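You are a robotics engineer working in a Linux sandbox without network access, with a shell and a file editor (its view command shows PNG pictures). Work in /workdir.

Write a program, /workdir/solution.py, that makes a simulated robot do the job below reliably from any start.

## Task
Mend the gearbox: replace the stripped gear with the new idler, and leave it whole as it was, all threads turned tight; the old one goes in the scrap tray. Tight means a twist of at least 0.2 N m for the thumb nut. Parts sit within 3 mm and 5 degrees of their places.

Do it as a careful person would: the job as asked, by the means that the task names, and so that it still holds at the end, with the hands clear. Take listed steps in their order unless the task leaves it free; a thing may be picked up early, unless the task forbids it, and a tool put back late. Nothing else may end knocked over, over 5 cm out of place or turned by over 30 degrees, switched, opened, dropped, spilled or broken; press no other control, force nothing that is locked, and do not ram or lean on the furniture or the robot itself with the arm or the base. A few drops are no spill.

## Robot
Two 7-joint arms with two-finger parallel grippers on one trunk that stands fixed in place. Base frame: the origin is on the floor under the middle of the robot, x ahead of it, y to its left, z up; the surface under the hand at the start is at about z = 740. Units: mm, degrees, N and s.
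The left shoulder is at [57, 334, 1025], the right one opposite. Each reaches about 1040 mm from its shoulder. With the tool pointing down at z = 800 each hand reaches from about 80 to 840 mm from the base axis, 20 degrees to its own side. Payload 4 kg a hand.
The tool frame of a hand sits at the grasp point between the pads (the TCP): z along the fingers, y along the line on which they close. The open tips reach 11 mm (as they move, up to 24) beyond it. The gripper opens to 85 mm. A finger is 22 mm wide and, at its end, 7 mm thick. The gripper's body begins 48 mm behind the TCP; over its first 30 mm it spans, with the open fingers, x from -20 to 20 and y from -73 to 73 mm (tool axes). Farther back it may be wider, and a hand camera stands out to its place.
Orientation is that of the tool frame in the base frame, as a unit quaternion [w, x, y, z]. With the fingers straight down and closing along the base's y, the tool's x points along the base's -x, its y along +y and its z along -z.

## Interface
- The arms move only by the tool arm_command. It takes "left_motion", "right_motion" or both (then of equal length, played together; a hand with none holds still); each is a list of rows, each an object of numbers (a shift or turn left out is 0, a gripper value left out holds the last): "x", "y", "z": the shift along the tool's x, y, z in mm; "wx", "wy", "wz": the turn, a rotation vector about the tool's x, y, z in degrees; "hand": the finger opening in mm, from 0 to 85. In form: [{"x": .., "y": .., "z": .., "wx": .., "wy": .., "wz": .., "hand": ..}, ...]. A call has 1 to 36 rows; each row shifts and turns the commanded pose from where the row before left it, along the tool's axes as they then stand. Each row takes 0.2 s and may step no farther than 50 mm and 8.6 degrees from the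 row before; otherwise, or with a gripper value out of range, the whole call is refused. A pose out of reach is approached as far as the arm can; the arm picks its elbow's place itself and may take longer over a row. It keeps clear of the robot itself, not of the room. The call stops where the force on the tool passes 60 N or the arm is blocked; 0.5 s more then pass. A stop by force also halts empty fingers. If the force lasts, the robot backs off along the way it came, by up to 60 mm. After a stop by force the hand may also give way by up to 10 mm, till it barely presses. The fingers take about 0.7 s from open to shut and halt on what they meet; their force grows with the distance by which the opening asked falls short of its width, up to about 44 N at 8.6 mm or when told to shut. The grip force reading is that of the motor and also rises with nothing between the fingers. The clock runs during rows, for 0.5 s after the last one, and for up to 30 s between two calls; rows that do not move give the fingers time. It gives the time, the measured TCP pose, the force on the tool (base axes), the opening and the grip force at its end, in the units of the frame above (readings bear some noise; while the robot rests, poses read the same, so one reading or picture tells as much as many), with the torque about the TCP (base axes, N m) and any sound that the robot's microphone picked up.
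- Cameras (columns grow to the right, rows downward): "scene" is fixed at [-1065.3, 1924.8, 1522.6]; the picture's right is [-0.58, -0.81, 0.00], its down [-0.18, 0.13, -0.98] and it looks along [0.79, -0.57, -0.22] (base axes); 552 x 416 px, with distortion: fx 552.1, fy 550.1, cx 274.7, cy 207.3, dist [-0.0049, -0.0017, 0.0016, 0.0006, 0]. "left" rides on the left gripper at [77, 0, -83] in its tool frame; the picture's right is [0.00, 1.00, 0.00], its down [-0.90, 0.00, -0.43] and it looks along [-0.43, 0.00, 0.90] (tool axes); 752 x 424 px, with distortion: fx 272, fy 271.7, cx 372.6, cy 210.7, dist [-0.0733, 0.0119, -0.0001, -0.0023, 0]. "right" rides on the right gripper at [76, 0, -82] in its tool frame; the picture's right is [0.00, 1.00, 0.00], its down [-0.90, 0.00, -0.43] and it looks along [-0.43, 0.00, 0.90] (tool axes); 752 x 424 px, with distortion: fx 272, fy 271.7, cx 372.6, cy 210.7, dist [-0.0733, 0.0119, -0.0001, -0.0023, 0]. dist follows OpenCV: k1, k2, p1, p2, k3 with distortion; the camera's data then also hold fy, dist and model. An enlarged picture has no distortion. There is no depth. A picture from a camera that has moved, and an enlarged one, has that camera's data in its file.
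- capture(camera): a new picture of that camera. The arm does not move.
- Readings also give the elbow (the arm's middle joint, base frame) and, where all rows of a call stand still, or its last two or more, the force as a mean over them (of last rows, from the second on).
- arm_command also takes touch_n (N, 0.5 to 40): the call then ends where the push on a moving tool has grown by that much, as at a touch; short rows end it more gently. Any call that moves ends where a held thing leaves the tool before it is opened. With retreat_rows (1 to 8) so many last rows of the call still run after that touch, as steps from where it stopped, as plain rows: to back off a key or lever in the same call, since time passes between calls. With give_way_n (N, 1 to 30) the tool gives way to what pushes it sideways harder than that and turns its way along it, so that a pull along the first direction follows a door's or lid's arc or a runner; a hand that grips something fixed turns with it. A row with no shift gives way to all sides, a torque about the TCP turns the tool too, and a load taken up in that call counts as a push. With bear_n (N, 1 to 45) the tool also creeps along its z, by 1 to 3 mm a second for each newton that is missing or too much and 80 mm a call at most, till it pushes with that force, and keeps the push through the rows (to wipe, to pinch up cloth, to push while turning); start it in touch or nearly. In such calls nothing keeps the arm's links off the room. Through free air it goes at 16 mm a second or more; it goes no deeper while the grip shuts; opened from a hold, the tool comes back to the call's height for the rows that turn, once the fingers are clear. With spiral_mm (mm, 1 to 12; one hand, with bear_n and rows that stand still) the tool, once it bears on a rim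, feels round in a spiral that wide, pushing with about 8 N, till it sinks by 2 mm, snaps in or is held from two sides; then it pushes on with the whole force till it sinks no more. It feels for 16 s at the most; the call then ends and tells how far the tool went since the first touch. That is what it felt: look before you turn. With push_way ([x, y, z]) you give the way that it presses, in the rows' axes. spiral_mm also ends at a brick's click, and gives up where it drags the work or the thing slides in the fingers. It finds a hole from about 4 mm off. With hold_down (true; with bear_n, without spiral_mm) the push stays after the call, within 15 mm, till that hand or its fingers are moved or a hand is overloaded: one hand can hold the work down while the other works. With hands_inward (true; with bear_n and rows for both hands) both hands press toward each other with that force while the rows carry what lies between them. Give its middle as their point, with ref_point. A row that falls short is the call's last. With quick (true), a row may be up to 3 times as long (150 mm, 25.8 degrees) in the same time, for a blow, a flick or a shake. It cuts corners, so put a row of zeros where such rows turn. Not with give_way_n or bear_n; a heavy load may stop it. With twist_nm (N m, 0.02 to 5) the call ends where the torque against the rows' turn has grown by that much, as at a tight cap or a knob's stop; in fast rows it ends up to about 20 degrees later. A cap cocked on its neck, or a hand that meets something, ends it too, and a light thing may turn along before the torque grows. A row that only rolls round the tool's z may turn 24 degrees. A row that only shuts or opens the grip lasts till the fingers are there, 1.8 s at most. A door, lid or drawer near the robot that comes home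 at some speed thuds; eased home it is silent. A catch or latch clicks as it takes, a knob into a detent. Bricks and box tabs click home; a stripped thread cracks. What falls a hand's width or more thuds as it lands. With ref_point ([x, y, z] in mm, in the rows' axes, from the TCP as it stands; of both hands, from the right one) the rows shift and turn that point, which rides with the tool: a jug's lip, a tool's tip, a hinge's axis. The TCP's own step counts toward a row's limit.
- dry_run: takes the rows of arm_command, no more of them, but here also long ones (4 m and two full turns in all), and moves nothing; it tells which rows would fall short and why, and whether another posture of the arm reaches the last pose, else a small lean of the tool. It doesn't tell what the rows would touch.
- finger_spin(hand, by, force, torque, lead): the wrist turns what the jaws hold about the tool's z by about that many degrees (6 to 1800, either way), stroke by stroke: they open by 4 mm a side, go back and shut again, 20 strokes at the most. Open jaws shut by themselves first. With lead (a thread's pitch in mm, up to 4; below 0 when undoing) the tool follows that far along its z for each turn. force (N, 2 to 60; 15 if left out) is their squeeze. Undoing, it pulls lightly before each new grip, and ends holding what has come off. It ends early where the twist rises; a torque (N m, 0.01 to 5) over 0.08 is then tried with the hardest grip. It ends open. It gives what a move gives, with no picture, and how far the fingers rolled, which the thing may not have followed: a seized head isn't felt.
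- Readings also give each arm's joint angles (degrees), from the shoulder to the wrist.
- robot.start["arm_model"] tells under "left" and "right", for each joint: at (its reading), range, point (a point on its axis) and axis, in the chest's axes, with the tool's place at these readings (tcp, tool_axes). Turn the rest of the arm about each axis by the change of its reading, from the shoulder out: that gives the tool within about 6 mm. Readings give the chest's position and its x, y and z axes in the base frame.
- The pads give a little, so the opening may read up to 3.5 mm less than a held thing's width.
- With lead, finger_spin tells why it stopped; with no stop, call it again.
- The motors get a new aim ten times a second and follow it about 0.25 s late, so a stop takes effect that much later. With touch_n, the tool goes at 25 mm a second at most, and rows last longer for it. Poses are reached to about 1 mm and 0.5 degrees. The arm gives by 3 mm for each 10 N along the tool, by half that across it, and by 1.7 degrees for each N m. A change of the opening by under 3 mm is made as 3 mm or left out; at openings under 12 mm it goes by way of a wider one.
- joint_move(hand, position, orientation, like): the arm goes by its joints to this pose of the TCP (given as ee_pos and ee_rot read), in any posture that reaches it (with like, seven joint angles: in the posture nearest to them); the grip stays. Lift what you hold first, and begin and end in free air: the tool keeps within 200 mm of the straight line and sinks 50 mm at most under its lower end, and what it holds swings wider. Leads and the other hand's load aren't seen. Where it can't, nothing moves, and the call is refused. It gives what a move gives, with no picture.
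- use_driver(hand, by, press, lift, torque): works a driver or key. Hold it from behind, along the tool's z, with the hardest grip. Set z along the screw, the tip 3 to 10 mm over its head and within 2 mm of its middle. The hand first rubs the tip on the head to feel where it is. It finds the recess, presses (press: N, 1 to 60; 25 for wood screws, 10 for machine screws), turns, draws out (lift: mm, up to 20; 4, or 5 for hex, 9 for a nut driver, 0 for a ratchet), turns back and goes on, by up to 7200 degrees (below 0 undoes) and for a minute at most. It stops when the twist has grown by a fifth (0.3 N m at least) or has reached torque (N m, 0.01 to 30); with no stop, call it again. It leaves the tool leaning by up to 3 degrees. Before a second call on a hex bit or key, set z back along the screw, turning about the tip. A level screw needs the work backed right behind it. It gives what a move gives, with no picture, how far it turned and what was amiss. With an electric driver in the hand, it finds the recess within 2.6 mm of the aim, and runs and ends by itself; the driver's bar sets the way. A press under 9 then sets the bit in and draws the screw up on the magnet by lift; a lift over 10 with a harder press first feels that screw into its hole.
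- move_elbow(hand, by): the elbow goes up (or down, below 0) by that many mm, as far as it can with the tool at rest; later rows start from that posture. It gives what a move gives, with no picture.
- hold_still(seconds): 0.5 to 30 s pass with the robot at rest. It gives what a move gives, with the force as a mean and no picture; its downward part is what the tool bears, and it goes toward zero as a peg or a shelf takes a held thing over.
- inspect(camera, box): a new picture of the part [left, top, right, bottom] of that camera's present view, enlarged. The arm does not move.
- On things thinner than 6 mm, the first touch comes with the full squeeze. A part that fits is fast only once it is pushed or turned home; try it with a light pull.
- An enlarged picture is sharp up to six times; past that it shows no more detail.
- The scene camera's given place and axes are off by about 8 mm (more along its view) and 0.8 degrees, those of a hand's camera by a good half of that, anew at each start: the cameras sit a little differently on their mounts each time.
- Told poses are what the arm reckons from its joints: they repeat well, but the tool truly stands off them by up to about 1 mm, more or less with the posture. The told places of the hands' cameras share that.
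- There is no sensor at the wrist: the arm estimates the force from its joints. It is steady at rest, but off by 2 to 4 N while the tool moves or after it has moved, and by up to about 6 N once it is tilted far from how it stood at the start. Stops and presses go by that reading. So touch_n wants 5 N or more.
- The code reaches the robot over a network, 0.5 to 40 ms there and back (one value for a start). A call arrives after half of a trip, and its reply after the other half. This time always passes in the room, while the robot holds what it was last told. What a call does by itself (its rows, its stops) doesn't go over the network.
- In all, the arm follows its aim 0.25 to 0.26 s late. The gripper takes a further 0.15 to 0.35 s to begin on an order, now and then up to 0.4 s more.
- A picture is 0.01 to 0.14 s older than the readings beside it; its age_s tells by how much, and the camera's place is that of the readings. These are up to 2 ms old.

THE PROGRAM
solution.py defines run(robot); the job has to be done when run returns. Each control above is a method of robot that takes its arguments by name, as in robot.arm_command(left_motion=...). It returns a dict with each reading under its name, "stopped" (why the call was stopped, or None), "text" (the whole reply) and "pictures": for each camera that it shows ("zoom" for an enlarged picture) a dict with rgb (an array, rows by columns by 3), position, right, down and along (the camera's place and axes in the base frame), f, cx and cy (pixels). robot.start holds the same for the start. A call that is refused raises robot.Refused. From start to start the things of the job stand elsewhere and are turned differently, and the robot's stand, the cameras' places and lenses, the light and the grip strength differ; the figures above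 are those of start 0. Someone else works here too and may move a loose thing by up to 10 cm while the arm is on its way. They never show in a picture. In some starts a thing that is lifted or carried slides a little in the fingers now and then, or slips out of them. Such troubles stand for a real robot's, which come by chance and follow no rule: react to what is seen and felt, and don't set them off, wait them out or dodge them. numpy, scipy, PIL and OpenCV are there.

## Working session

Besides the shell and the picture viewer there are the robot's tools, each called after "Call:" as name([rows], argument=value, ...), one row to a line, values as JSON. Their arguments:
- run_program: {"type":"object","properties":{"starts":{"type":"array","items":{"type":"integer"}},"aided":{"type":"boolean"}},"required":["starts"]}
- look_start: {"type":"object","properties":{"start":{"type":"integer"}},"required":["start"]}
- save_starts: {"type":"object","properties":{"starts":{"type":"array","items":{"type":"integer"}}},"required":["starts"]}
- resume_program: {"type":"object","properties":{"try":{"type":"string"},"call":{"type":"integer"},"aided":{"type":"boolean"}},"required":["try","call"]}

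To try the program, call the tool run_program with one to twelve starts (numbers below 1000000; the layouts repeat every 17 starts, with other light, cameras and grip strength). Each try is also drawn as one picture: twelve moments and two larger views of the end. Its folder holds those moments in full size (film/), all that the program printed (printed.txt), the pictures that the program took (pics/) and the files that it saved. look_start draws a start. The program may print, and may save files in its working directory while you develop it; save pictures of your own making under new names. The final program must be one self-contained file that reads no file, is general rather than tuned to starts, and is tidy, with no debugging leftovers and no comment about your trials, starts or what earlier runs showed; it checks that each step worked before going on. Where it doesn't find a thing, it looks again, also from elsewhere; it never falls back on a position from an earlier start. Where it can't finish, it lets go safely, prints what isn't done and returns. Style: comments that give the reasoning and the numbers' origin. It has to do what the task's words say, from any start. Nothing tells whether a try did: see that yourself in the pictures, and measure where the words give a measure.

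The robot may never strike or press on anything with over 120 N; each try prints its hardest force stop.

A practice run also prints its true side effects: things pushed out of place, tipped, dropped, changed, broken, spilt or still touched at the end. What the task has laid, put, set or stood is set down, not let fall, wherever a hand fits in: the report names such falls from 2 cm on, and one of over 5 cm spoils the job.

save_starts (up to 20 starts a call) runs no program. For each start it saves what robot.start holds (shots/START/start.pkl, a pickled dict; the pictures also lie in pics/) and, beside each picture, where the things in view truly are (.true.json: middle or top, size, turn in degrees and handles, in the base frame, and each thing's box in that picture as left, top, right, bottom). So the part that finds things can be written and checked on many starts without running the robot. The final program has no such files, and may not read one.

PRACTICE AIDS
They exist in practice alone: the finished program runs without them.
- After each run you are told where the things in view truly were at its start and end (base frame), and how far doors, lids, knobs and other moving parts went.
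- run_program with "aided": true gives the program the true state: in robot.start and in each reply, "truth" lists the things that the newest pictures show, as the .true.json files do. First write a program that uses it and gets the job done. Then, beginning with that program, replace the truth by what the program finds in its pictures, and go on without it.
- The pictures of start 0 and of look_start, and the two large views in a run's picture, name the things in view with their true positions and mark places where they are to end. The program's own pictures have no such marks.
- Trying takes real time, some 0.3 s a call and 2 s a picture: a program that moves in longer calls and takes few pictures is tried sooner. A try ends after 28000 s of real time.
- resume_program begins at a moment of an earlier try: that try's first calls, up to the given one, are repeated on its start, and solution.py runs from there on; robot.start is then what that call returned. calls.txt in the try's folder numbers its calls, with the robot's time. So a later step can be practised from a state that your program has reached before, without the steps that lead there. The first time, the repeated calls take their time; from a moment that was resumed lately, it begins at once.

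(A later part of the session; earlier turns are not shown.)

```bash
cd /workdir; cat src/15_lie.py src/20_box.py
```

```text
# ---------------------------------------------------------------------------- fallen parts
NUT_SLANTS = (58.0, 90.0, 180.0)    # how a fallen nut comes to rest: on both rims, on its side, on its top


class Lie(namedtuple("Lie", "face frame quality")):
    """How a part lies: the middle of its top face, and its axes as a matrix's columns."""

    @property
    def axis(self):
        return self.frame[:, 2]

    def shapes(self, kind, most=np.inf):
        return [self.face + shape @ self.frame.T for shape in kind.shapes(most)]


def tipped_frames(most, step):
    """Frames whose axes are spread evenly, up to that angle from the vertical."""
    return [turn(azimuth * UP) @ turn([0.0, tip, 0.0]) for tip in np.arange(0, most + 1, step)
            for azimuth in np.linspace(0, 360, max(1, round(360 * np.sin(np.radians(tip)) / step)), endpoint=False)]


class Screen:
    """A view's evidence for a colour, on a plane through a point and square to the line of sight.
    The colour counts for a part and the bench against it. Glare may well be on a part;
    anything else may be behind it or hide it."""

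    def __init__(self, view, colour, point, reach, cell):
        self.eye, self.point, self.cell = view.camera()[0], point, cell
        self.sight = (point - self.eye) / np.linalg.norm(point - self.eye)
        self.axes = np.array(plane_axes(-self.sight))
        self.half = int(reach / cell)
        masks = view.colours()
        evidence = np.select([masks[colour], masks["bench"] | masks["red"] | masks["blue"], view.rgb[..., 0] > 235],
                             [1.0, -1.0, 0.7], -0.3).astype(np.float32)
        steps = np.moveaxis(np.mgrid[-self.half:self.half + 1, -self.half:self.half + 1], 0, -1) * cell
        self.evidence = view.sample(evidence, point + steps @ self.axes)

    def cells(self, points):
        """Where points appear, in cells from the middle."""
        rays = points - self.eye
        hits = self.eye + rays * ((self.point - self.eye) @ self.sight / (rays @ self.sight))[:, None]
        return (hits - self.point) @ self.axes.T / self.cell

    def sums(self, shapes):
        """The evidence within the shapes' outline in mm2, for every shift of it."""
        corners = [self.cells(shape) for shape in shapes]
        half = int(np.abs(np.vstack(corners)).max()) + 1
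        mask = np.zeros((2 * half + 1,) * 2, np.uint8)
        for points in corners:
            hull = cv2.convexHull(((points[:, ::-1] + half) * 16).astype(np.int32))
            cv2.fillConvexPoly(mask, hull, 1, shift=4)
        return cv2.filter2D(self.evidence, -1, mask.astype(np.float32), borderType=cv2.BORDER_CONSTANT) * self.cell ** 2


def match_body(views, kind, lie, search, bench, height_at):
    """The lie near this one whose outlines suit the views best. search: how far it may shift and
    in what steps, then how far it may tip and in what steps. The quality is the evidence over
    the area that the part shows when upright."""
    reach, step, most, angle = search
    pivot = lie.face - lie.axis * kind.pivot
    offsets = np.stack(np.meshgrid(*(np.arange(-r, r + 0.1, step) for r in reach)), -1).reshape(-1, 3)
    screens = [Screen(view, kind.colour, pivot, 1.3 * max(reach) + kind.radius + 8, max(0.4, step / 2)) for view in views]
    spots = [tuple(np.clip(np.round(s.cells(pivot + offsets)).astype(int) + s.half, 0, 2 * s.half).T) for s in screens]
    best, highest = lie._replace(quality=-np.inf), height_at(pivot + offsets) - bench
    for frame in lie.frame @ np.array(tipped_frames(most, angle)):
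        trial = Lie(pivot + frame[:, 2] * kind.pivot, frame, 0.0)
        # Teeth and gaps even out at a gear's pitch circle.
        shapes = trial.shapes(kind, PITCH_RADIUS)
        score = np.mean([s.sums(shapes)[spot] for s, spot in zip(screens, spots)], 0) / (np.pi * kind.radius ** 2)
        # It can be neither in the bench nor in the air, and is likelier on it than on something else.
        over = np.vstack(trial.shapes(kind))[:, 2].min() + offsets[:, 2] - bench
        score -= np.where((over < -2) | (over > highest), 9.0, np.clip(over - 1, 0, 4) * 0.008)
        k = int(np.argmax(score))
        if score[k] > best.quality:
            best = Lie(trial.face + offsets[k], frame, float(score[k]))
    return best


def bore_evidence(views, kind, lie):
    """How clearly the views show the bore's mouth where this lie has it, from 0 to 1."""
    scores = []
    for view in views:
        sight = view.camera()[0] - lie.face
        facing = sight @ lie.axis / np.linalg.norm(sight)
        if abs(facing) > 0.5:
            mouth = lie.face - lie.axis * kind.height * (facing < 0)
            scores.append(search_face(view, kind.rings[1:], mouth, 3.0, lie.axis * np.sign(facing))[1])
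    return sum(scores) / len(views)


def find_body(views, kind, guess, bench, height_at):
    """How a nut or gear lies near the guess, from its outlines: roughly, then ever more finely."""
    def refined(lie, *searches):
        for search in searches:
            lie = match_body(views, kind, lie, search, bench, height_at)
        return lie

    fine = ((3, 3, 4), 0.5, 16, 4)
    lie = refined(Lie(at_height(guess, bench + 45 + kind.pivot), np.eye(3), 0.0),
                  ((42, 42, 42), 3.0, 180, 45), ((12, 12, 18), 1.5, 180, 15), fine)
    if kind is not NUT:
        # Seen from above, the disc hides on which side the hub is. The bore's mouth tells.
        other = Lie(lie.face - 2 * kind.pivot * lie.axis, lie.frame @ turn([180.0, 0, 0]), 0.0)
        other = refined(other, ((6, 6, 15), 1.5, 30, 10), fine)
        dbg('   sides', [(round(slant(x.axis)), round(x.quality, 2), round(bore_evidence(views, kind, x), 2)) for x in (lie, other)])  #DBG
        return max(lie, other, key=lambda lie: lie.quality + 0.5 * bore_evidence(views, kind, lie))
    if lie.quality > 0.3:
        # A nut's foot lies in the dark, so the top face tells more surely whether it is upright.
        top = lie.face + (UP - lie.axis) * kind.height / 2
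        faces = [find_face(view, kind.rings, top, 6.0, 3) for view in views]
        if np.median([face.quality for face in faces]) > 0.8:
            centre = np.mean([face.centre for face in faces if face.quality > 0.8], 0)
            return Lie(centre, np.eye(3), lie.quality)
        for rest in NUT_SLANTS:
            if abs(slant(lie.axis) - rest) < 13 and np.vstack(lie.shapes(kind))[:, 2].min() < bench + 4:
                frame = turn(bearing(lie.axis) * UP) @ turn([0.0, rest, 0.0])
                return Lie(top + (frame[:, 2] - UP) * kind.height / 2, frame, lie.quality)
    return lie


def cover_lines(from_below):
    """The cover's edges as points with their tangents: the circles at the near ends of the knob
    and the bush, then both rims of the clear plate."""
    def circles(radii, count, x, down):
        return [(*(radius * heading(angle) + [x, 0, -down]), *heading(angle + 90))
                for radius in radii for angle in np.arange(count) * 360 / count]

    lines = (circles(COVER.rings, KNOB_POINTS // 2, 0.0, KNOB_HEIGHT if from_below else 0.0)
             + circles(BUSH_RINGS, 18, -BUSH_BACK, KNOB_HEIGHT if from_below else BUSH_DOWN))
    for side, down in product((-1, 1), (KNOB_HEIGHT, COVER.height)):
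        lines += [(x - SHAFT_AT, side * COVER_HALF[1], -down, 1, 0, 0) for x in np.linspace(-88, 88, 20)]
        lines += [(side * COVER_HALF[0] - SHAFT_AT, y, -down, 0, 1, 0) for y in np.linspace(-15, 15, 5)]
    return lines


KNOB_POINTS = 48
COVER_LINES = np.array([cover_lines(False), cover_lines(True)])


class CoverMatcher:
    """Fits the cover's lines to the edges in some views. The knob is steel and may mirror the
    very colour of the bench, so it alone won't do."""

    ROUGH, FINE = 2.2, 0.7      # pixels by which the edges are smeared
    CLEAR = 0.33                # a true fit gives 0.4 to 0.65, by the light

    def __init__(self, views):
        self.views = views
        fields = [np.dstack(edge_field(cv2.GaussianBlur(view.rgb.astype(np.float32), (0, 0), 0.8))) for view in views]
        self.fields = {blur: [cv2.GaussianBlur(field, (0, 0), blur) for field in fields] for blur in (self.ROUGH, self.FINE)}

    def best(self, faces, frames, blur=ROUGH, count=None):
        """The best of these poses, by the first so many points. Foreshortened lines count for less."""
        scores, to_world = np.zeros(len(faces)), frames.transpose(0, 2, 1)
        for view, field in zip(self.views, self.fields[blur]):
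            below = np.sum((view.camera()[0] - faces) * frames[..., 2], 1) < -KNOB_HEIGHT
            lines = COVER_LINES[below.astype(int), :count]
            points = faces[:, None] + lines[..., :3] @ to_world
            pixels = view.project(points)
            u, v = np.moveaxis(view.project(points + lines[..., 3:] @ to_world) - pixels, -1, 0)
            cos, sin = np.moveaxis(cv2.remap(field, pixels.astype(np.float32), None, cv2.INTER_LINEAR), -1, 0)
            agreement = (cos * (u * u - v * v) - 2 * sin * u * v) / (np.hypot(u, v) + 1e-9)
            scores += agreement.mean(1) * view.pixel_size(faces[0]) / len(self.views)
        k = int(np.argmax(scores))
        return Lie(faces[k], frames[k], float(scores[k]))

    def around(self, centre, normal, most=0, over=False):
        """The cover whose knob has its top there (with over, its foot), tipped by most degrees or
        less from that normal. Rings and edges abound in the gearbox, so it counts only if its
        bush is seen to be brass."""
        frames = np.array([frame_of(normal) @ tip @ turn(spin * UP) @ turn([180.0 * over, 0, 0])
                           for tip in tipped_frames(most, 6) for spin in np.arange(0, 360, 2.0 if most else 0.5)])
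        lie, random = self.best(centre + over * KNOB_HEIGHT * frames[..., 2], frames), np.random.default_rng(0)
        # Random steps that shrink, in mm and degrees; a degree about its length moves the lines least.
        for size in 1.5 * 0.77 ** np.arange(11):
            steps = random.normal(size=(200, 6)) * size * [1, 1, 1, 4, 1.5, 1] * (random.random((200, 6)) < 0.5)
            steps[0] = 0.0
            lie = self.best(lie.face + steps[:, :3], lie.frame @ turn(steps[:, 3:]), self.ROUGH if size > 0.5 else self.FINE)
        bush = np.array([np.mean(BUSH_RINGS) * heading(angle) for angle in range(0, 360, 20)]) - [BUSH_BACK, 0, BUSH_DOWN + 1]
        brass = max(view.sample(view.colours()["brass"].astype(np.float32), lie.face + bush[None] @ lie.frame.T).mean()
                    for view in self.views)
        return lie if brass > 0.5 else lie._replace(quality=0.0)


def likely_knobs(view, guess, bench, decoys):
    """Round faces of the knob's size near the guess, at any slant that this view can tell.
    decoys: where other round faces are known to be."""
    sight = guess - view.camera()[0]
    starts = [(*search_face(view, COVER.rings, guess + sight * (bench + height - guess[2]) / sight[2], 70.0, normal, decoys), normal)
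              for height in (20, 45, 70) for normal in np.array(tipped_frames(66, 22))[..., 2]
              if normal @ sight < -0.45 * np.linalg.norm(sight)]
    pixels = []
    for centre, _, normal in sorted(starts, key=lambda start: -start[1]):
        if len(pixels) < 12 and sum(np.linalg.norm(view.project(centre) - other) < 15 for other in pixels) < 3:
            pixels.append(view.project(centre))
            yield fit_face(view, COVER.rings, centre, normal, 5)


def find_cover(views, guess, bench, decoys):
    """How the cover lies near the guess. One view suggests the knob, all of them tell its distance,
    and the bush and the plate's rim tell the rest. The knob looks alike from above and below."""
    matcher, knobs, chosen = CoverMatcher(views), [], []
    for view in views:
        for knob in likely_knobs(view, guess, bench, decoys):
            ray = knob.centre - view.camera()[0]
            faces = knob.centre + np.outer(np.arange(-30, 30), ray / np.linalg.norm(ray))
            knobs.append(matcher.best(faces, np.array([frame_of(knob.normal)] * len(faces)), count=KNOB_POINTS))
    for knob in sorted(knobs, key=lambda knob: -knob.quality):
        if all(np.linalg.norm(knob.face - other) > 4 for other in [*decoys, *(other.face for other in chosen)]):
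            chosen.append(knob)
    return max((matcher.around(knob.face, knob.axis, 12, over) for knob in chosen[:8] for over in (False, True)),
               key=lambda lie: lie.quality, default=Lie(guess, np.eye(3), 0.0))


def measure(view, kind, guess, normal, reach, heights, may_tip):
    """From one close view: how a part lies whose top face is near the guess, or None. The frame's
    first axis is along the cover or toward a tooth; the quality tells how sure that is."""
    face = find_face(view, kind.rings, guess, reach, 5 if may_tip else 2 if kind is COVER else 3, heights, normal)
    dbg('   face', kind.name, 'q %.2f' % face.quality, 'tilt %.1f' % slant(face.normal))  #DBG
    if may_tip and (kind is COVER or np.linalg.norm(tilt_onto(normal, face.normal)) < 3):
        # A circle's shape tells its tilt to a degree or two only.
        face = fit_face(view, kind.rings, face.centre, normal, 3)._replace(quality=face.quality)
    if kind is COVER:
        lie = CoverMatcher([view]).around(face.centre, normal, 18 * may_tip)
        return lie if lie.quality > CoverMatcher.CLEAR else None
    if face.quality < max(kind.clear, 0.45 * may_tip):
        return None
    phase, clearness = (0.0, 0.0) if kind is NUT else tooth_phase(view, face.centre, face.normal)
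    return Lie(face.centre, frame_of(face.normal) @ turn(phase * UP), clearness)


# ---------------------------------------------------------------------------- the gearbox
class Box(namedtuple("Box", "middle yaw")):
    """The gearbox's pose: its middle on the bench top, and the bearing of its length."""

    def point(self, along, height=0.0, across=0.0):
        return self.middle + along * heading(self.yaw) + across * heading(self.yaw + 90) + height * UP


# How the closed gearbox looks from above: colour, radius, height, places (along, across), weight.
GEARBOX_LOOK = (
    ("brass", 10, NUT_SEAT + 12, [(along, 0) for along in STUD_AT], 1.0),
    ("blue", 24, GEAR_SEAT + GEAR_FACE, [(SHAFT_AT - BUSH_BACK, 0)], 1.5),
    ("blue", 8, 5, [(along, across) for along in (-111, 111) for across in (-12, 12)], 0.25),
    ("blue", 20, GEAR_SEAT + GEAR_FACE, [(25, 0)], -1.0),
    ("brass", 10, NUT_SEAT + 12, [(along, across) for along in STUD_AT for across in (-40, 40)], -0.5),
    ("bench", 14, GEAR_SEAT, [(-60, 0), (0, 0), (60, 0)], -0.5),
    ("bench", 10, 0, [(along, across) for along in (-90, 0, 90) for across in (-80, 80)], 0.25),
)


def match_gearbox(views):
    """The pose within the arms' reach that best explains the views, and its score."""
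    cell = 3.0
    x, y = np.mgrid[200:1000:cell, -700:700:cell]
    layers = []
    for colour, radius, height, places, weight in GEARBOX_LOOK:
        points = np.stack([x, y, np.full_like(x, BENCH_Z + height)], -1)
        seen = [view.sample(view.colours()[colour].astype(np.float32), points) for view in views]
        size = (int(round(1.8 * radius / cell)) | 1,) * 2
        shares = [cv2.blur(part, size) for part in seen]
        # A finger may hide a mark in one view, so the best view speaks for a mark.
        layers.append((np.max(shares, 0) if weight > 0 else np.mean(shares, 0), places, weight))
    best = (-np.inf, None)
    for yaw in range(-180, 180, 4):
        score = np.zeros(x.shape, np.float32)
        for layer, places, weight in layers:
            for along, across in places:
                dx, dy, _ = (along * heading(yaw) + across * heading(yaw + 90)) / cell
                score += weight * cv2.warpAffine(layer, np.float32([[1, 0, -dy], [0, 1, -dx]]), x.shape[::-1])
        i, j = np.unravel_index(np.argmax(score), score.shape)
        if score[i, j] > best[0]:
            best = (float(score[i, j]), Box(np.array([x[i, j], y[i, j], BENCH_Z]), float(yaw)))
    return best[1], best[0]


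def gearbox_marks(box):
    """The round faces on the closed gearbox: their circles and their places."""
    return ([(NUT.rings, box.point(along, NUT_SEAT + NUT.height)) for along in STUD_AT]
            + [(COVER.rings, box.point(SHAFT_AT, COVER_SEAT + COVER.height))])


def adjust(eye, box, sightings):
    """Fit the camera's error and the gearbox's pose to sightings (view, mark, pixel, distance).
    Gives the gearbox and each sighting's miss in mm."""
    views = list({id(s[0]): s[0] for s in sightings}.values())

    def misses(values):
        error, marks = values[:6], gearbox_marks(Box(values[6:9], values[9]))
        result = []
        for view, mark, pixel, distance in sightings:
            point = marks[mark][1] + values[10:].reshape(-1, 3)[views.index(view)]
            across = (view.project(point, error) - pixel) * distance / view.focal[0]
            # A circle's size tells its distance some ten times less well than its place.
            result.append([*across, 0.1 * (np.linalg.norm(point - view.camera(error)[0]) - distance)])
        return np.array(result)

    def residuals(values):
        # Spreads by the task: the mount some 5 mm and 0.5 degrees, each told pose up to 1 mm.
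        soft = np.arcsinh(misses(values).ravel() / 0.15)
        return np.r_[soft, values[:3] / 5, values[3:6] / 0.5, (values[8] - BENCH_Z) / 2, values[10:] / 0.4]

    values = least_squares(residuals, np.r_[eye.error, box.middle, box.yaw, np.zeros(3 * len(views))]).x
    eye.error = values[:6]
    return Box(values[6:9], float(values[9])), np.linalg.norm(misses(values), axis=1)


def sight_marks(view, box, reach):
    """The gearbox's round faces that show well in this view."""
    sightings = []
    for mark, (rings, place) in enumerate(gearbox_marks(box)):
        if view.sees(place, 15):
            face = find_face(view, rings, place, reach, 3, (0.0, -7.0, 7.0) if reach > 8 else (0.0,))
            if face.quality > 0.6 and abs(face.centre[2] - place[2]) < 2 + reach:
                distance = np.linalg.norm(face.centre - view.camera()[0])
                sightings.append((view, mark, view.project(face.centre), distance))
    return sightings


def round_patches(views, colour, radius, z, area):
    """Places in the area (an array of points) where a view shows a lone round patch of the
    colour, most distinct first."""
    cell = float(area[1, 0, 0] - area[0, 0, 0])
    points = np.dstack([area[..., :2], np.full(area.shape[:2], z)])
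    span = int((radius + 18) / cell) + 1
    distance = np.hypot(*np.mgrid[-span:span + 1, -span:span + 1]) * cell
    inner, outer = distance <= radius - 1, (distance > radius + 8) & (distance < radius + 18)
    kernel = (inner / inner.sum() - outer / outer.sum()).astype(np.float32)
    score = np.max([cv2.filter2D(view.sample(view.colours()[colour].astype(np.float32), points), -1, kernel)
                    for view in views], 0)
    smooth = cv2.GaussianBlur(score, (0, 0), 1.0)
    peaks = (smooth == ndimage.maximum_filter(smooth, 2 * span + 1)) & (score > 0.4)
    order = np.argsort(-score[peaks])
    return list(zip(points[peaks][order], score[peaks][order]))


def match_tray(views, area, allowed):
    """The red tray's footprint and the share of it that is seen red. Bare bench within the
    outline counts against a place, and red outside; what is hidden counts neither way."""
    cell = float(area[1, 0, 0] - area[0, 0, 0])
    points = np.dstack([area[..., :2], np.full(area.shape[:2], BENCH_Z + TRAY_HEIGHT / 2)])
    red, bench = (np.mean([view.sample(view.colours()[colour].astype(np.float32), points) for view in views], 0)
                  for colour in ("red", "bench"))
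    seen = np.maximum(red + bench, 0.5 / len(views))
    red, bench = red / seen, bench / seen
    span = int((np.hypot(*TRAY_HALF) + 20) / cell)
    dx, dy = np.mgrid[-span:span + 1, -span:span + 1] * cell
    best = (-np.inf, None, 0.0)
    for yaw in range(0, 180, 6):
        c, s, _ = heading(yaw)
        beyond = np.maximum(np.abs(dx * c + dy * s) - TRAY_HALF[0], np.abs(dy * c - dx * s) - TRAY_HALF[1])
        inner, outer = (beyond <= 0).astype(np.float32), ((beyond > 0) & (beyond < 20)).astype(np.float32)
        share = cv2.filter2D(red, -1, inner / inner.sum())
        score = share + cv2.filter2D(bench - red, -1, outer / inner.sum() / 2) - cv2.filter2D(bench, -1, inner / inner.sum())
        i, j = np.unravel_index(np.argmax(np.where(allowed, score, -9)), score.shape)
        if score[i, j] > best[0]:
            best = (score[i, j], Footprint(at_height(points[i, j], BENCH_Z), yaw, TRAY_HALF, TRAY_HEIGHT), share[i, j])
    return best[1], float(best[2])
```

```bash
cd /workdir; cat src/30_hand.py src/40_map.py
```

```text
# ---------------------------------------------------------------------------- the hands
SHOULDER = np.array([57.0, 334.0, 1025.0])      # the left one, as the task gives it
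UPPER_ARM, FOREARM, WRIST_BACK = 424.0, 314.0, 309.0    # the last up to the TCP; by the arm model
STRETCH_EASY, STRETCH_MOST = 695.0, 727.0       # shoulder to wrist; the straight arm spans 734
ROLL_RANGE = 300.0              # of the last joint's 360, with room for the elbow's swing
TIP = 24.0                      # the fingertips stand this far beyond the TCP when gripping
DOWN = np.diag([-1.0, 1.0, -1.0])
ROW_TURN, ROW_ROLL = 8.4, 24.0  # the limits of a row, the first with a margin for rounding
EMPTY = 6.0                     # fingers that shut further hold none of the parts
USUAL_POSTURE = [-20, 25, -50, 85, 18, 82, 145]     # joint angles with room to reach all over the bench
TOUCH = 7.0                     # clear of the 2 to 4 N by which the moving arm's estimate is off
NUDGE = 16.0                    # lets a chamfer push the arm aside by 1.5 mm, at 7 N a mm

# Corners of the fingers, gripper, camera and wrist in the tool frame, for keeping clear.
HAND_OUTLINE = np.array(
    [(sx * x, sy * y, z) for x, y, z in ((11, 28, TIP), (11, 50, -15), (20, 73, -48), (20, 35, -48))
     for sx in (-1, 1) for sy in (-1, 1)]
    + [(x, y, z) for x, z in ((60, -70), (100, -75), (100, -115), (72, -150)) for y in (-21, 21)]
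    + [(50 * np.cos(a), 50 * np.sin(a), z) for a in np.arange(0, 6.28, 0.79) for z in (-130, -220, -320)], float)


def tip_reach(opening):
    """How far the fingertips stand beyond the TCP. They swing on 57 mm links: 11 open, 24 shut."""
    return np.sqrt(57.0 ** 2 - ((opening - 11.0) / 2) ** 2) - 33.0


def finger_outline(opening):
    """Points on both fingers in the tool frame; they thicken from 7 mm at their ends."""
    return np.array([(x, side * (opening / 2 + share * thick), tip_reach(opening) - back)
                     for thick, back in ((7, 0), (9, 12), (16, 22), (25, 40))
                     for share in (0, 1) for side in (-1, 1) for x in (-11, 0, 11)])


class Pose(namedtuple("Pose", "place yaw tilt")):
    """A tool pose: fingers down, then tilted (a rotation vector), then turned about the vertical.
    At yaw 0 the camera is on the robot's side of the fingers. Yaw is not wrapped, because it
    stands for the last joint's angle."""

    @property
    def axes(self):
        return turn(self.yaw * UP) @ turn(self.tilt) @ DOWN

    def raised(self, by):
        return self._replace(place=self.place + by * UP)

    def at_least(self, z):
        return self if self.place[2] >= z else self._replace(place=at_height(self.place, z))

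    def toward(self, other, share):
        return Pose(*(a + share * (b - a) for a, b in zip(self, other)))

    def rows_to(self, other, step):
        """How many rows it takes to get there, at step mm a row."""
        swept = abs(other.yaw - self.yaw) + np.linalg.norm(other.tilt - self.tilt)
        return int(np.ceil(max(np.linalg.norm(other.place - self.place) / step, swept / ROW_TURN, 1)))

    def to_world(self, points):
        return self.place + points @ self.axes.T


def lean_tilt(lean):
    """A lean about the line on which the fingers close; above 0 it dips the camera."""
    return np.array([0.0, -lean, 0.0])


class Grip(namedtuple("Grip", "face tilt twist")):
    """How a part sits in the hand: the middle of its top face in the tool frame, the tool's
    tilt at which it is upright, and its bearing less the tool's yaw."""

    def pose(self, face, yaw):
        """The tool pose that has the part upright with its top face at that place."""
        pose = Pose(np.zeros(3), yaw, self.tilt)
        return pose._replace(place=face - pose.to_world(self.face))


def planned_grip(kind, lean):
    """A round part stands upright between pads that lean about their closing line. Its axis
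    crosses them 5 mm from their ends, nearer to the low corner the more they lean."""
    pad = np.array([0.15 * lean, 0.0, TIP - 5.0])
    angle = np.radians(abs(lean))
    low_corner = 5.0 * np.cos(angle) + (11.0 - abs(pad[0])) * np.sin(angle)
    up = Pose(pad, 0.0, lean_tilt(lean)).axes.T @ UP
    return Grip(pad + (kind.depth - low_corner) * up, lean_tilt(lean), 0.0)


class Hand:
    """One arm with its gripper and camera. Every move is reckoned from the measured pose."""

    def __init__(self, robot, readings, name):
        self.robot, self.readings, self.name = robot, readings, name
        self.side = 1.0 if name == "left" else -1.0
        self.shoulder = SHOULDER * [1, self.side, 1]
        self.eye = Eye()
        self.first_view = View(robot.start["pictures"][name], self.eye)
        self.first_pose = self.pose
        self.box = None             # the gearbox as this arm measures it
        self.part = None            # what it holds, and how
        self.grip = None

    @property
    def pose(self):
        w, x, y, z = self.readings[self.name + "_ee_rot"]
        return self.pose_with(np.array(self.readings[self.name + "_ee_pos"], float),
                              Rotation.from_quat([x, y, z, w]).as_matrix())

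    def pose_with(self, place, axes):
        """The pose with these tool axes, its yaw as near as can be to the middle of the wrist's range."""
        swing = tilt_onto(UP, -axes[:, 2])
        middle = self.yaw_at(place, ROLL_RANGE / 2)
        yaw = middle + wrap(bearing(-(turn(-swing) @ axes)[:, 0]) - middle)
        return Pose(place, yaw, turn(-yaw * UP) @ swing)

    @property
    def opening(self):
        return float(self.readings[self.name + "_grip_width"])

    @property
    def bench(self):
        """The bench top's height as this arm measures it."""
        return self.box.middle[2]

    def load(self):
        """Points on the held part, in the tool frame."""
        return self.grip.face + np.vstack(self.part.kind.shapes()) @ Pose(None, -self.grip.twist, self.grip.tilt).axes

    def yaw_at(self, place, roll):
        """The yaw at which the last joint has used this much of its range."""
        return bearing(place - self.shoulder) + self.side * roll

    def yaws(self, place, period=15.0, offset=0.0):
        """All yaws of the form offset + k * period that the wrist can take at that place."""
        low, high = sorted(self.yaw_at(place, roll) for roll in (0.0, ROLL_RANGE))
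        return np.arange(low + (offset - low) % period, high, period)

    def arm(self, pose):
        """From the shoulder to the wrist."""
        return pose.to_world(np.array([0.0, 0.0, -WRIST_BACK])) - self.shoulder

    def stretch(self, pose):
        return float(np.linalg.norm(self.arm(pose)))

    def wrist_bend(self, pose):
        """The least angle between tool and forearm, wherever the arm puts its elbow. Near 0 the
        wrist may flip over, and at 117 it is at its stop."""
        arm, stretch = self.arm(pose), self.stretch(pose)
        forearm = (stretch ** 2 + FOREARM ** 2 - UPPER_ARM ** 2) / (2 * stretch * FOREARM)
        return float(np.degrees(np.arccos(arm @ pose.axes[:, 2] / stretch) - np.arccos(np.clip(forearm, -1, 1))))

    def crowds_trunk(self, pose):
        """The wrist would be hard by the chest, or under the other arm."""
        wrist = self.shoulder + self.arm(pose)
        return wrist[0] < 180 or gap(wrist, self.shoulder * [1, -1, 1]) < 280

    def forearm_outline(self, pose):
        """Points that the forearm stays above, with the elbow swung to either side."""
        arm = self.arm(pose)
        return np.array([self.shoulder + share * arm + side * heading(bearing(arm) + 90)
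                         for share in (0.5, 0.7, 0.9) for side in (-90, 0, 90)])

    def drawn_in(self, pose, limit):
        """The pose, shifted toward the shoulder till the arm's stretch is within the limit."""
        arm = self.arm(pose)
        excess = np.hypot(*arm[:2]) - np.sqrt(max(limit ** 2 - arm[2] ** 2, 0.0))
        return pose._replace(place=pose.place - max(excess, 0.0) * heading(bearing(arm)))

    def send(self, rows, **options):
        """Play rows, 36 to a call; gives the reason if they were cut short."""
        for first in range(0, len(rows), 36):
            reply = self.robot.arm_command(**{self.name + "_motion": rows[first:first + 36]}, **options)
            self.readings.update(reply)
            if self.part is not None and self.opening < EMPTY:
                self.lose_part()
            if reply["stopped"]:
                return reply["stopped"]
        return None

    def lose_part(self):
        part, self.part = self.part, None
        part.face, part.astray, part.holds = at_height(self.pose.place, self.bench + part.kind.height), True, []
        raise Slip(f"the {part.kind.name} slipped out of the fingers")

    def rows_through(self, legs):
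        """Rows that go straight from pose to pose; a leg is a pose and the mm for each row."""
        rows, last = [], self.pose
        for goal, step in legs:
            count = last.rows_to(goal, step)
            stops = [last.toward(goal, k / count) for k in range(count + 1)]
            for a, b in zip(stops, stops[1:]):
                spin = Rotation.from_matrix(a.axes.T @ b.axes).as_rotvec(degrees=True)
                values = np.r_[a.axes.T @ (b.place - a.place), spin]
                rows.append(dict(zip(("x", "y", "z", "wx", "wy", "wz"), map(float, values))))
            last = goal
        return rows

    def move(self, poses, step, opening=None):
        """Through the poses by step mm a row; a still row at the end lets the arm catch up."""
        rows = self.rows_through([(pose, step) for pose in poses]) + [{}]
        if opening is not None:
            rows[0]["hand"] = opening
        return self.send(rows)

    def feel(self, pose, force=TOUCH):
        """Down toward the pose till the first touch, the last 14 mm at 10 mm a second.
        Tells whether there was a touch."""
        legs = [(pose.raised(14), 4.0)] if self.pose.place[2] > pose.place[2] + 18 else []
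        return self.send(self.rows_through(legs + [(pose, 2.0)]), touch_n=force) is not None

    def is_contorted(self):
        """With the shoulder or the wrist bent the other way, the arm soon runs into a joint's stop."""
        joints = self.readings[self.name + "_joint angles"]
        return joints[1] < 0 or joints[5] < 0 or abs(joints[4]) > 120

    def take_usual_posture(self):
        """By the joints. The tool may stray and sink 50 mm, so this is done above the leaflets."""
        high = self.drawn_in(Pose(at_height(self.pose.place, 1110.0), 0.0, np.zeros(3)), STRETCH_EASY - 40).place
        self.move([self.pose.raised(60), self.pose._replace(place=high)], 30.0)
        self.readings.update(self.robot.joint_move(hand=self.name, position=high.tolist(), orientation=[0, 0, 1, 0],
                                                   like=USUAL_POSTURE))

    def set_opening(self, width):
        return self.send([{"hand": float(width)}])

    def look(self):
        return View(self.robot.capture(camera=self.name)["pictures"][self.name], self.eye)

    def zoom(self, point, radius):
        """An enlarged picture that shows at least this radius around the point."""
        as_at_first = self.first_pose.to_world((point - self.pose.place) @ self.pose.axes)
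        size = self.first_view.size
        half = np.clip(radius / self.first_view.pixel_size(as_at_first), size[1] / 12, size[1] / 2 - 1)
        half = half * size / size[1]
        middle = np.clip(self.first_view.project(as_at_first), half, size - half)
        box = [int(value) for value in np.r_[middle - half, middle + half]]
        return View(self.robot.inspect(camera=self.name, box=box)["pictures"]["zoom"], self.eye)


def roll_rows(angle, lead=0.0):
    """Rows that turn the tool counterclockwise, seen from above, and rise by lead for each turn."""
    count = int(np.ceil(abs(angle) / ROW_ROLL))
    return [{"wz": -angle / count, "z": -lead * angle / count / 360}] * count


# ---------------------------------------------------------------------------- the bench
class Footprint(namedtuple("Footprint", "middle yaw half height")):
    """A box that stands on the bench."""

    def beyond(self, points):
        """How far points lie outside its outline; below 0 inside."""
        along, across = (np.abs((points - self.middle) @ heading(self.yaw + by)) for by in (0, 90))
        return np.maximum(along - self.half[0], across - self.half[1])

    def distance(self, points):
        """From the nearest of the points; below 0 if one is inside."""
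        return float(np.maximum(self.beyond(points), points[:, 2] - BENCH_Z - self.height).min())

    def walls(self, thickness=8.0):
        """The four walls that it has if it is hollow."""
        return [Footprint(self.middle + (self.half[k % 2] - thickness / 2) * heading(self.yaw + 90 * k),
                          self.yaw + 90 * k, (thickness / 2, self.half[1 - k % 2]), self.height) for k in range(4)]


class BenchMap:
    """How high things stand on the bench, on the safe side: whatever no picture has shown
    to be bare bench counts as occupied."""

    CELL = 4.0
    CORNER = np.array([60.0, -800.0])
    LEVEL = 10.0
    UNKNOWN_HEIGHT = 85.0       # the tallest tools on such a bench
    LOOSE_HEIGHT = 25.0         # any part may be moved anywhere, so carry over at least this
    LEAFLET_HEIGHT = 270.0
    LEAFLET_SLOPE = 4.0         # twice as steep as they lean back

    def __init__(self):
        self.x, self.y = np.mgrid[self.CORNER[0]:1150:self.CELL, self.CORNER[1]:800:self.CELL]
        self.points = np.stack([self.x, self.y, np.full_like(self.x, BENCH_Z)], -1)
        self.things = {}        # footprints of what has been recognised or put down
        self.survey([], {})

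    def disc(self, radius):
        return cv2.getStructuringElement(cv2.MORPH_ELLIPSE, (2 * int(round(radius / self.CELL)) + 1,) * 2)

    def covered(self, print_, margin=0.0):
        return print_.beyond(self.points) < margin

    def survey(self, views, things):
        bare, white = np.zeros(self.x.shape, bool), np.zeros(self.x.shape, bool)
        for view in views:
            bare |= view.sample(view.colours()["bench"].astype(np.float32), self.points) > 0.9
            white |= view.sample(view.colours()["white"].astype(np.float32), self.points) > 0.5
        # Stray greenish specks are not bench; what lies outside the bench's outline is floor.
        bare = cv2.morphologyEx(bare.astype(np.uint8), cv2.MORPH_OPEN, self.disc(4)) > 0
        broad = cv2.morphologyEx(bare.astype(np.uint8), cv2.MORPH_OPEN, self.disc(24))
        self.top = np.zeros(bare.shape, np.uint8)
        if broad.any():
            cv2.fillConvexPoly(self.top, cv2.convexHull(cv2.findNonZero(broad)), 1)
        self.bare = bare & (self.top > 0)
        # A known thing hides some bench behind it, which needn't count as a tall unknown.
        known = np.zeros(bare.shape, bool)
        for print_ in things.values():
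            known |= self.covered(print_, 25.0)
        hidden = ~bare & ~known
        paper = cv2.morphologyEx((white & hidden & (self.top > 0)).astype(np.uint8), cv2.MORPH_CLOSE, self.disc(30)) & hidden
        paper = cv2.dilate(cv2.morphologyEx(paper, cv2.MORPH_OPEN, self.disc(32)), self.disc(16)) & hidden
        # A leaflet may hide a corner of the bench, and stand on it.
        self.paper = (paper > 0) | (cv2.dilate(paper, self.disc(80)) > self.top)
        unknown = hidden & (paper == 0) & (cv2.erode(self.top, self.disc(12)) > 0)
        bulky = cv2.morphologyEx(unknown.astype(np.uint8), cv2.MORPH_CLOSE, self.disc(8))
        bulky = cv2.morphologyEx(bulky, cv2.MORPH_OPEN, self.disc(8)) > 0
        self.things = dict(things)
        self.ground = np.maximum(self.leaflets(), bulky * self.UNKNOWN_HEIGHT)
        self.refresh()

    def leaflets(self):
        """The leaflets' heights. They face the gearbox and lean away from it, but their ends and
        backs are upright, and there they get a margin of 16 mm."""
        if "gearbox" not in self.things:
            return self.paper * self.LEAFLET_HEIGHT
        forward = self.things["gearbox"].middle - self.points
        forward /= np.linalg.norm(forward, axis=-1, keepdims=True) + 1e-6
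        steps = np.arange(0, 16 + self.LEAFLET_HEIGHT / self.LEAFLET_SLOPE, self.CELL)
        behind_foot = np.cumprod([self.paper[self.cells(self.points + step * forward)] for step in steps], 0).sum(0)
        height = np.clip(self.LEAFLET_SLOPE * (behind_foot * self.CELL - 16), 0, self.LEAFLET_HEIGHT)
        return cv2.dilate(height, self.disc(16))

    def note(self, name, print_):
        """Enter where a thing is now; None when it has left the bench."""
        self.things.pop(name, None)
        if print_ is not None:
            self.things[name] = print_
        self.refresh()

    def refresh(self):
        height = self.ground.copy()
        for print_ in self.things.values():
            height = np.maximum(height, self.covered(print_) * print_.height)
        self.skyline = cv2.dilate(height.astype(np.float32), self.disc(12))
        # For each level, the distance to the nearest thing that stands higher.
        self.room = np.array([
            cv2.distanceTransform((height <= level).astype(np.uint8), cv2.DIST_L2, 5).clip(0, 100) * self.CELL
            for level in np.arange(0, self.LEAFLET_HEIGHT + 1, self.LEVEL)])

    def cells(self, points):
        index = np.round((points[..., :2] - self.CORNER) / self.CELL).astype(int)
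        return tuple(np.moveaxis(np.clip(index, 0, np.array(self.x.shape) - 1), -1, 0))

    def is_low(self, place):
        """Neither a leaflet nor a known thing is at this place."""
        cell = self.cells(place)
        return not self.paper[cell] and not any(self.covered(p)[cell] for p in self.things.values())

    def clearance(self, points):
        """The least sideways distance from these points to anything as high as they are."""
        levels = np.clip((points[:, 2] - BENCH_Z) // self.LEVEL, 0, len(self.room) - 1).astype(int)
        return float(self.room[(levels,) + self.cells(points)].min())

    def height_at(self, points, floor=LOOSE_HEIGHT):
        return BENCH_Z + np.maximum(self.skyline[self.cells(points)], floor)

    def lift_needed(self, points, floor=LOOSE_HEIGHT):
        """How far these points must rise to pass 10 mm over everything."""
        return float(np.max(self.height_at(points, floor) + 10.0 - points[:, 2]))

    def on_top(self, view):
        """The mask of the view's pixels that look at the bench rather than past it."""
        pixels = np.dstack(np.meshgrid(*(np.arange(2.0, size, 4) for size in view.size)))
        return cv2.resize(self.top[self.cells(view.on_plane(pixels, BENCH_Z))], tuple(view.size))

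    def free_places(self, half, yaws, near):
        """Places (with their yaws) where a rectangle has bare bench all round, nearest first.
        Those by the bench's edge count as farther, since a part may roll."""
        to_edge = ndimage.distance_transform_edt(self.top) * self.CELL
        free, risk = self.bare & (to_edge > 16), 1.5 * np.maximum(0.0, 110.0 - to_edge[::3, ::3])
        for print_ in self.things.values():
            free &= ~self.covered(print_, 6.0)
        span = int(np.hypot(*half) / self.CELL) + 1
        dx, dy = np.mgrid[-span:span + 1, -span:span + 1] * self.CELL
        places = []
        for extra, yaw in yaws:
            c, s, _ = heading(yaw)
            shape = (np.abs(dx * c + dy * s) <= half[0]) & (np.abs(dy * c - dx * s) <= half[1])
            fits = cv2.erode(free.astype(np.uint8), shape.astype(np.uint8))[::3, ::3] > 0
            places += [(gap(p, near) + extra + r, p, yaw) for p, r in zip(self.points[::3, ::3][fits], risk[fits])]
        places.sort(key=lambda entry: entry[0])
        return [(p, yaw) for _, p, yaw in places]
```

```bash
cd /workdir; cat src/50_work.py
```

```text
# ---------------------------------------------------------------------------- handling
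class Part:
    """A loose part: where its top face is in the gearbox, where it was last, and its bearing (a
    tooth's, or the cover's length). Once astray, it may lie anywhere and any way up; holds
    lists how it has been tried since."""

    def __init__(self, kind, label, seat, yaw=0.0):
        self.kind, self.label, self.seat, self.face, self.yaw = kind, label, seat, seat, yaw
        self.astray, self.holds = False, []

    def is_over_seat(self):
        """On its stud or shaft; a nut may still be up its thread."""
        return gap(self.face, self.seat) < 4 and -5 < self.face[2] - self.seat[2] < 10

    def shapes(self):
        return Lie(self.face, turn(self.yaw * UP), 1.0).shapes(self.kind)

    def footprint(self):
        height = self.face[2] - BENCH_Z + 2
        if self.kind is COVER:
            return Footprint(self.face - SHAFT_AT * heading(self.yaw), self.yaw, COVER_HALF, height)
        return Footprint(self.face, 0.0, (self.kind.radius,) * 2, height)


# Where a part's top face is to be. yaw: its bearing, None if any will do; leans: those the tool
# may have; roomy: the fingers are known to have room, whatever the map says.
Station = namedtuple("Station", "face yaw leans roomy")
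ANY_LEAN = (0, 3, -3, 6, -6, 10, -10, 14, -14, 18, -18, 22, -22, 26, -26, 30, -30)
SMALL_LEAN = ANY_LEAN[:5]
HOVER = 42.0                    # from here the fingers pass over the gearbox and the camera sees under them
HIGH = 1060.0                   # the fingertips are above the leaflets from here on
TRIES = 5


def toward_robot(place):
    """On the robot's side of a place, a part stays in reach even if someone moves it."""
    return place - 40 * heading(bearing(place))


class Mover:
    """Moving the hands about the bench, and carrying and setting down what they hold."""

    def __init__(self, robot):
        readings = dict(robot.start)
        self.hands = [Hand(robot, readings, name) for name in ("left", "right")]
        self.views = [hand.first_view for hand in self.hands]
        self.map = BenchMap()
        self.parked = set()

    # ---- moving about
    def park(self, hand):
        """High up and out to its own side, where the other arm has room."""
        if hand not in self.parked:
            place = np.array([420.0, 500.0 * hand.side, 1070.0])
            self.travel(hand, Pose(place, hand.yaw_at(place, 30.0), np.zeros(3)))
            self.parked.add(hand)

    def use(self, hand):
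        for other in self.hands:
            if other is not hand:
                self.park(other)
        self.parked.discard(hand)

    def nearer_hand(self, place):
        return min(self.hands, key=lambda hand: gap(hand.shoulder, place) + (30 if hand in self.parked else 0))

    def outline(self, hand, pose):
        """Points on the hand and on what it holds."""
        return pose.to_world(HAND_OUTLINE if hand.part is None else np.vstack([HAND_OUTLINE, hand.load()]))

    def travel(self, hand, goal, opening=None):
        """Go to the goal, or as near above it as is safe. A part is carried slowly and no higher
        than need be; an empty hand that has far to go goes over everything."""
        if hand.part is None and hand.is_contorted():
            hand.take_usual_posture()
        start, step = hand.pose, 35.0 if hand.part is None else 18.0
        distance = gap(start.place, goal.place)
        # Round about where it has just been looking, nothing unseen can stand.
        floor = 0.0 if distance < 70 else BenchMap.LOOSE_HEIGHT

        def lowest(pose):
            return pose.place[2] + self.map.lift_needed(self.outline(hand, pose), floor)

        ends = [pose.at_least(lowest(pose)) for pose in (start, goal)]
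        ways = [pose.at_least(HIGH) for pose in ends] if hand.part is None and distance > 250 else ends
        if abs(goal.yaw - start.yaw) > 30:
            # Swung round at a steep lean, the tool would come into line with the forearm.
            ways = [pose._replace(tilt=np.zeros(3)) if np.linalg.norm(pose.tilt) > 22 else pose for pose in ways]
        stops = [ends[0], *(way for way, end in zip(ways, ends) if way is not end), ends[1]]
        # Rising, or turning with a lean, may take the wrist farther out than it is at either end.
        limit = min(max(STRETCH_EASY + 10, *map(hand.stretch, ends)), STRETCH_MOST)
        poses = ends[:1] + [hand.drawn_in(a.toward(b, share), limit) for a, b in zip(stops, stops[1:])
                            for share in np.linspace(0, 1, 3 * a.rows_to(b, 0.9 * step) + 1)[1:]]
        least = ndimage.maximum_filter1d([lowest(pose) for pose in poses], 7, mode="nearest")
        path = [pose.at_least(z) for pose, z in zip(poses[::3], least[::3])]
        stopped = hand.move(path if path[0].place[2] > start.place[2] + 1 else path[1:], step, opening)
        if not stopped and np.linalg.norm(hand.pose.place - path[-1].place) > 4:
            stopped = hand.move(path[-1:], step)      # near full stretch the arm lags more
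        off = np.linalg.norm(hand.pose.place - path[-1].place)
        dbg('travel', hand.name, path[-1].place, 'yaw %.0f' % goal.yaw, goal.tilt, 'top %.0f' % max(least), 'stretch %.0f' % hand.stretch(path[-1]), 'bend %.0f' % hand.wrist_bend(path[-1]), np.round(hand.readings[hand.name + '_joint angles'][4:]), 'off %.1f' % off, stopped or '')  #DBG
        if stopped or off > 10:
            raise Mishap(f"the {hand.name} arm didn't get where it was going ({stopped})")

    # ---- planning
    def strain(self, hand, pose, roomy=True, hover=HOVER):
        """How near a pose comes to the arm's limits and to other things; infinite if too near."""
        stretch, bend = max(hand.stretch(pose), hand.stretch(pose.raised(hover))), hand.wrist_bend(pose)
        if stretch > STRETCH_MOST or not 6 < bend < 110 or hand.crowds_trunk(pose):
            return np.inf
        points = HAND_OUTLINE[HAND_OUTLINE[:, 2] < -40] if roomy else HAND_OUTLINE
        room = self.map.clearance(np.vstack([pose.to_world(points), hand.forearm_outline(pose)]))
        if room < 6:
            return np.inf
        return max(0.0, stretch - STRETCH_EASY) / 10 + max(0.0, 25 - bend) / 3 + max(0.0, 40 - room) / 4

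    def best_pose(self, hand, grip, station, period=360.0):
        """The easiest pose at a station, and its cost. A round part allows any yaw; otherwise
        yaws a period apart do."""
        if station.yaw is None:
            yaws = hand.yaws(station.face)
        else:
            yaws = hand.yaws(station.face, period, station.yaw - grip.twist)
        # Other things being equal, the wrist turns least: from where it is, or mostly is.
        best, handy = (np.inf, None), hand.yaw_at(station.face, 20) if hand.part is None else hand.pose.yaw
        for yaw in yaws:
            pose = grip.pose(station.face, yaw)
            cost = self.strain(hand, pose, station.roomy) + abs(yaw - handy) / 250
            if cost < best[0]:
                best = (cost, pose)
        return best

    def plan(self, kind, stations, hands=None):
        """The hand and grip that serve all the stations best, with the pose at the first.
        The fingers close along the cover's length, so that it can't swing between them."""
        best = (np.inf, None)
        for hand in hands or self.hands:
            for lean in min((station.leans for station in stations), key=len):
                extra = 0.5 * abs(lean) + (1.0 if lean else 0.0) + (0.5 if hand in self.parked else 0.0)
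                for twist in (90.0, -90.0) if kind is COVER else (0.0,):
                    if extra < best[0]:
                        grip = planned_grip(kind, lean)._replace(twist=twist)
                        options = [self.best_pose(hand, grip, station) for station in stations]
                        cost = extra + sum(option[0] for option in options)
                        if cost < best[0]:
                            best = (cost, (hand, grip, options[0][1]))
        return best[1]

    def station_of(self, part):
        raised = part.face[2] > BENCH_Z + part.kind.height + 12
        return Station(part.face, part.yaw if part.kind is COVER else None, ANY_LEAN, raised)

    def free_station(self, part, hand, grip, near, suits=None, yaws=None):
        """The nearest bare place where this grip can set the part down; one that suits, if there is any.
        yaws: the bearings allowed there, each with the detour in mm that it is worth avoiding."""
        half, offset = np.full(2, part.kind.radius + 6), 0.0
        if part.kind is COVER:
            half, offset = np.array([COVER_HALF[0] - 4, COVER_HALF[1]]), SHAFT_AT
            yaws = [(abs(by), hand.box.yaw + by) for by in range(-150, 181, 30)]
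        for margin, test in ((14, suits), (14, None), (6, None)):
            tried = []
            for middle, yaw in self.map.free_places(half + margin, yaws or [(0, 0.0)], near):
                if any(yaw == other_yaw and gap(middle, other) < 20 for other, other_yaw in tried):
                    continue
                tried.append((middle, yaw))
                face = at_height(middle, hand.bench + part.kind.height) + offset * heading(yaw)
                station = Station(face, yaw if yaws else None, ANY_LEAN, False)
                if (self.best_pose(hand, grip, station)[0] < (4 if len(tried) < 150 else np.inf)
                        and (test is None or test(station))):
                    return station
                if len(tried) > 1500:
                    break
        raise Failed(f"there is no free place for the {part.label}")

    def leads_to(self, kind, goal):
        """The test whether some hand can take a part from a station on to the goal."""
        return lambda station: self.plan(kind, [station, goal]) is not None

    # ---- looking
    def viewpoint(self, hand, focus, roll, lean=0.0, height=130.0, past=45):
        """A pose from which the camera has the focus well clear of the fingers, or None. If it can,
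        the tool stands that far past the focus; the less, the more the camera sees it from the side."""
        inward = heading(bearing(hand.shoulder - focus))
        best = (np.inf, None)
        for ahead in (45, 15, -15, -40):
            for back in (0, 30, 60, 100, 150, 220):
                yaw = hand.yaw_at(focus, roll)
                place = at_height(focus, BENCH_Z + height) + ahead * heading(yaw) + back * inward
                pose = Pose(place, hand.yaw_at(place, roll), lean_tilt(lean))
                pose = pose.raised(max(0.0, self.map.lift_needed(pose.to_world(HAND_OUTLINE))))
                cost = (self.strain(hand, pose, False, 0.0) + (abs(past - ahead) + back) / 15
                        + (pose.place[2] - place[2]) / 10)
                if cost < best[0]:
                    best = (cost, pose)
        return best[1]

    def views_of(self, focus, rolls=(20, 200), height=190.0):
        """New pictures of a place, from opposite sides, by the nearer hand."""
        hand = self.nearer_hand(focus)
        self.use(hand)
        views = []
        for roll in rolls:
            pose = self.viewpoint(hand, focus, roll, 0.0, height)
            if pose is not None:
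                self.travel(hand, pose, 85.0)
                views.append(hand.look())
        return views

    def check_grip(self, hand):
        """Measure how the part sits in the fingers now, since it may have slid."""
        part, pose = hand.part, hand.pose
        guess = pose.to_world(hand.grip.face)
        view = hand.zoom(guess, 62.0 if part.kind is COVER else 30.0)
        upright = turn(pose.yaw * UP) @ turn(pose.tilt) @ turn(-hand.grip.tilt) @ UP
        lie = measure(view, part.kind, guess, upright, 9.0, (0.0, -5.0, 4.0, -10.0), may_tip=True)
        dbg('grip', part.label, lie and ((lie.face - guess) @ pose.axes, 'tilt %.1f' % slant(lie.axis), 'yaw %.1f' % bearing(lie.frame[:, 0]), 'exp %.1f' % (pose.yaw + hand.grip.twist), 'q %.2f' % lie.quality), 'w', hand.opening)  #DBG
        if lie is None:
            return False
        frame = turn(-pose.tilt) @ turn(-pose.yaw * UP) @ lie.frame
        tilt = tilt_onto(frame[:, 2], UP)
        # The fingers hide half of a gear's teeth.
        twist = bearing(turn(tilt) @ frame[:, 0]) if lie.quality > 0.12 else hand.grip.twist
        hand.grip = Grip((lie.face - pose.place) @ pose.axes, tilt, twist)
        return True

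    # ---- lifting and leaving
    def lift(self, hand):
        """Slowly straight up, till the part is off any stud or shaft. None weighs over 1 N, so
        a pull of 30 N means that it is caught."""
        part, pose = hand.part, hand.pose
        foot = pose.to_world(hand.load())[:, 2].min() - hand.bench
        pin_top = STUD_TOP if part.kind in (NUT, COVER) else SHAFT_TOP
        goal = pose.raised(max(8.0, pin_top + 5 - foot) if foot > 15 else 8.0)
        if hand.send(hand.rows_through([(goal, 4.0)]) + [{}], touch_n=30.0):
            self.release(hand)
            part.astray = True
            raise Mishap(f"the {part.label} jams")

    def release(self, hand):
        part, hand.part = hand.part, None
        pose = hand.pose
        part.face, part.yaw = pose.to_world(hand.grip.face), pose.yaw + hand.grip.twist
        hand.set_opening(min(hand.opening + 16, 85))
        hand.move([hand.pose.raised(part.kind.depth + 12)], 8.0)

    def set_down(self, hand, station):
        """Lower the part till it stands. False, and still held, if it met something else first."""
        pose = self.best_pose(hand, hand.grip, station)[1]
        if pose is None:
            return False
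        self.travel(hand, pose.raised(12))
        touched = hand.feel(pose.raised(-10))
        above = hand.pose.place[2] - pose.place[2]
        dbg('set down', hand.part.label, station.face, 'above %.1f' % above, touched)  #DBG
        # A part that has slid down in the fingers meets the bench early. One that is held askew
        # can't be measured there, so the touch has to be believed.
        if touched and above < (18 if hand.part.astray else 7):
            part = hand.part
            self.release(hand)
            part.face = at_height(part.face, station.face[2])
            return True
        hand.move([hand.pose.raised(15)], 8.0)
        return False

    def lay_aside(self, hand, near=None, suits=None, yaws=None):
        """Put what the hand holds on a bare place of the bench."""
        part = hand.part
        self.map.note(part.label, None)
        for _ in range(TRIES):
            station = self.free_station(part, hand, hand.grip, hand.pose.place if near is None else near, suits, yaws)
            if self.set_down(hand, station):
                self.map.note(part.label, part.footprint())
                return
            self.map.note(f"something at {station.face.round()}", Footprint(station.face, 0.0, (30.0, 30.0), 30.0))
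            if not part.astray:
                self.check_grip(hand)
        raise Failed(f"the {part.label} couldn't be set down")

    def lay_aside_for(self, hand, goal):
        """Lay the part aside within easy reach of where it is to go later."""
        self.lay_aside(hand, toward_robot(goal.face), self.leads_to(hand.part.kind, goal))
```

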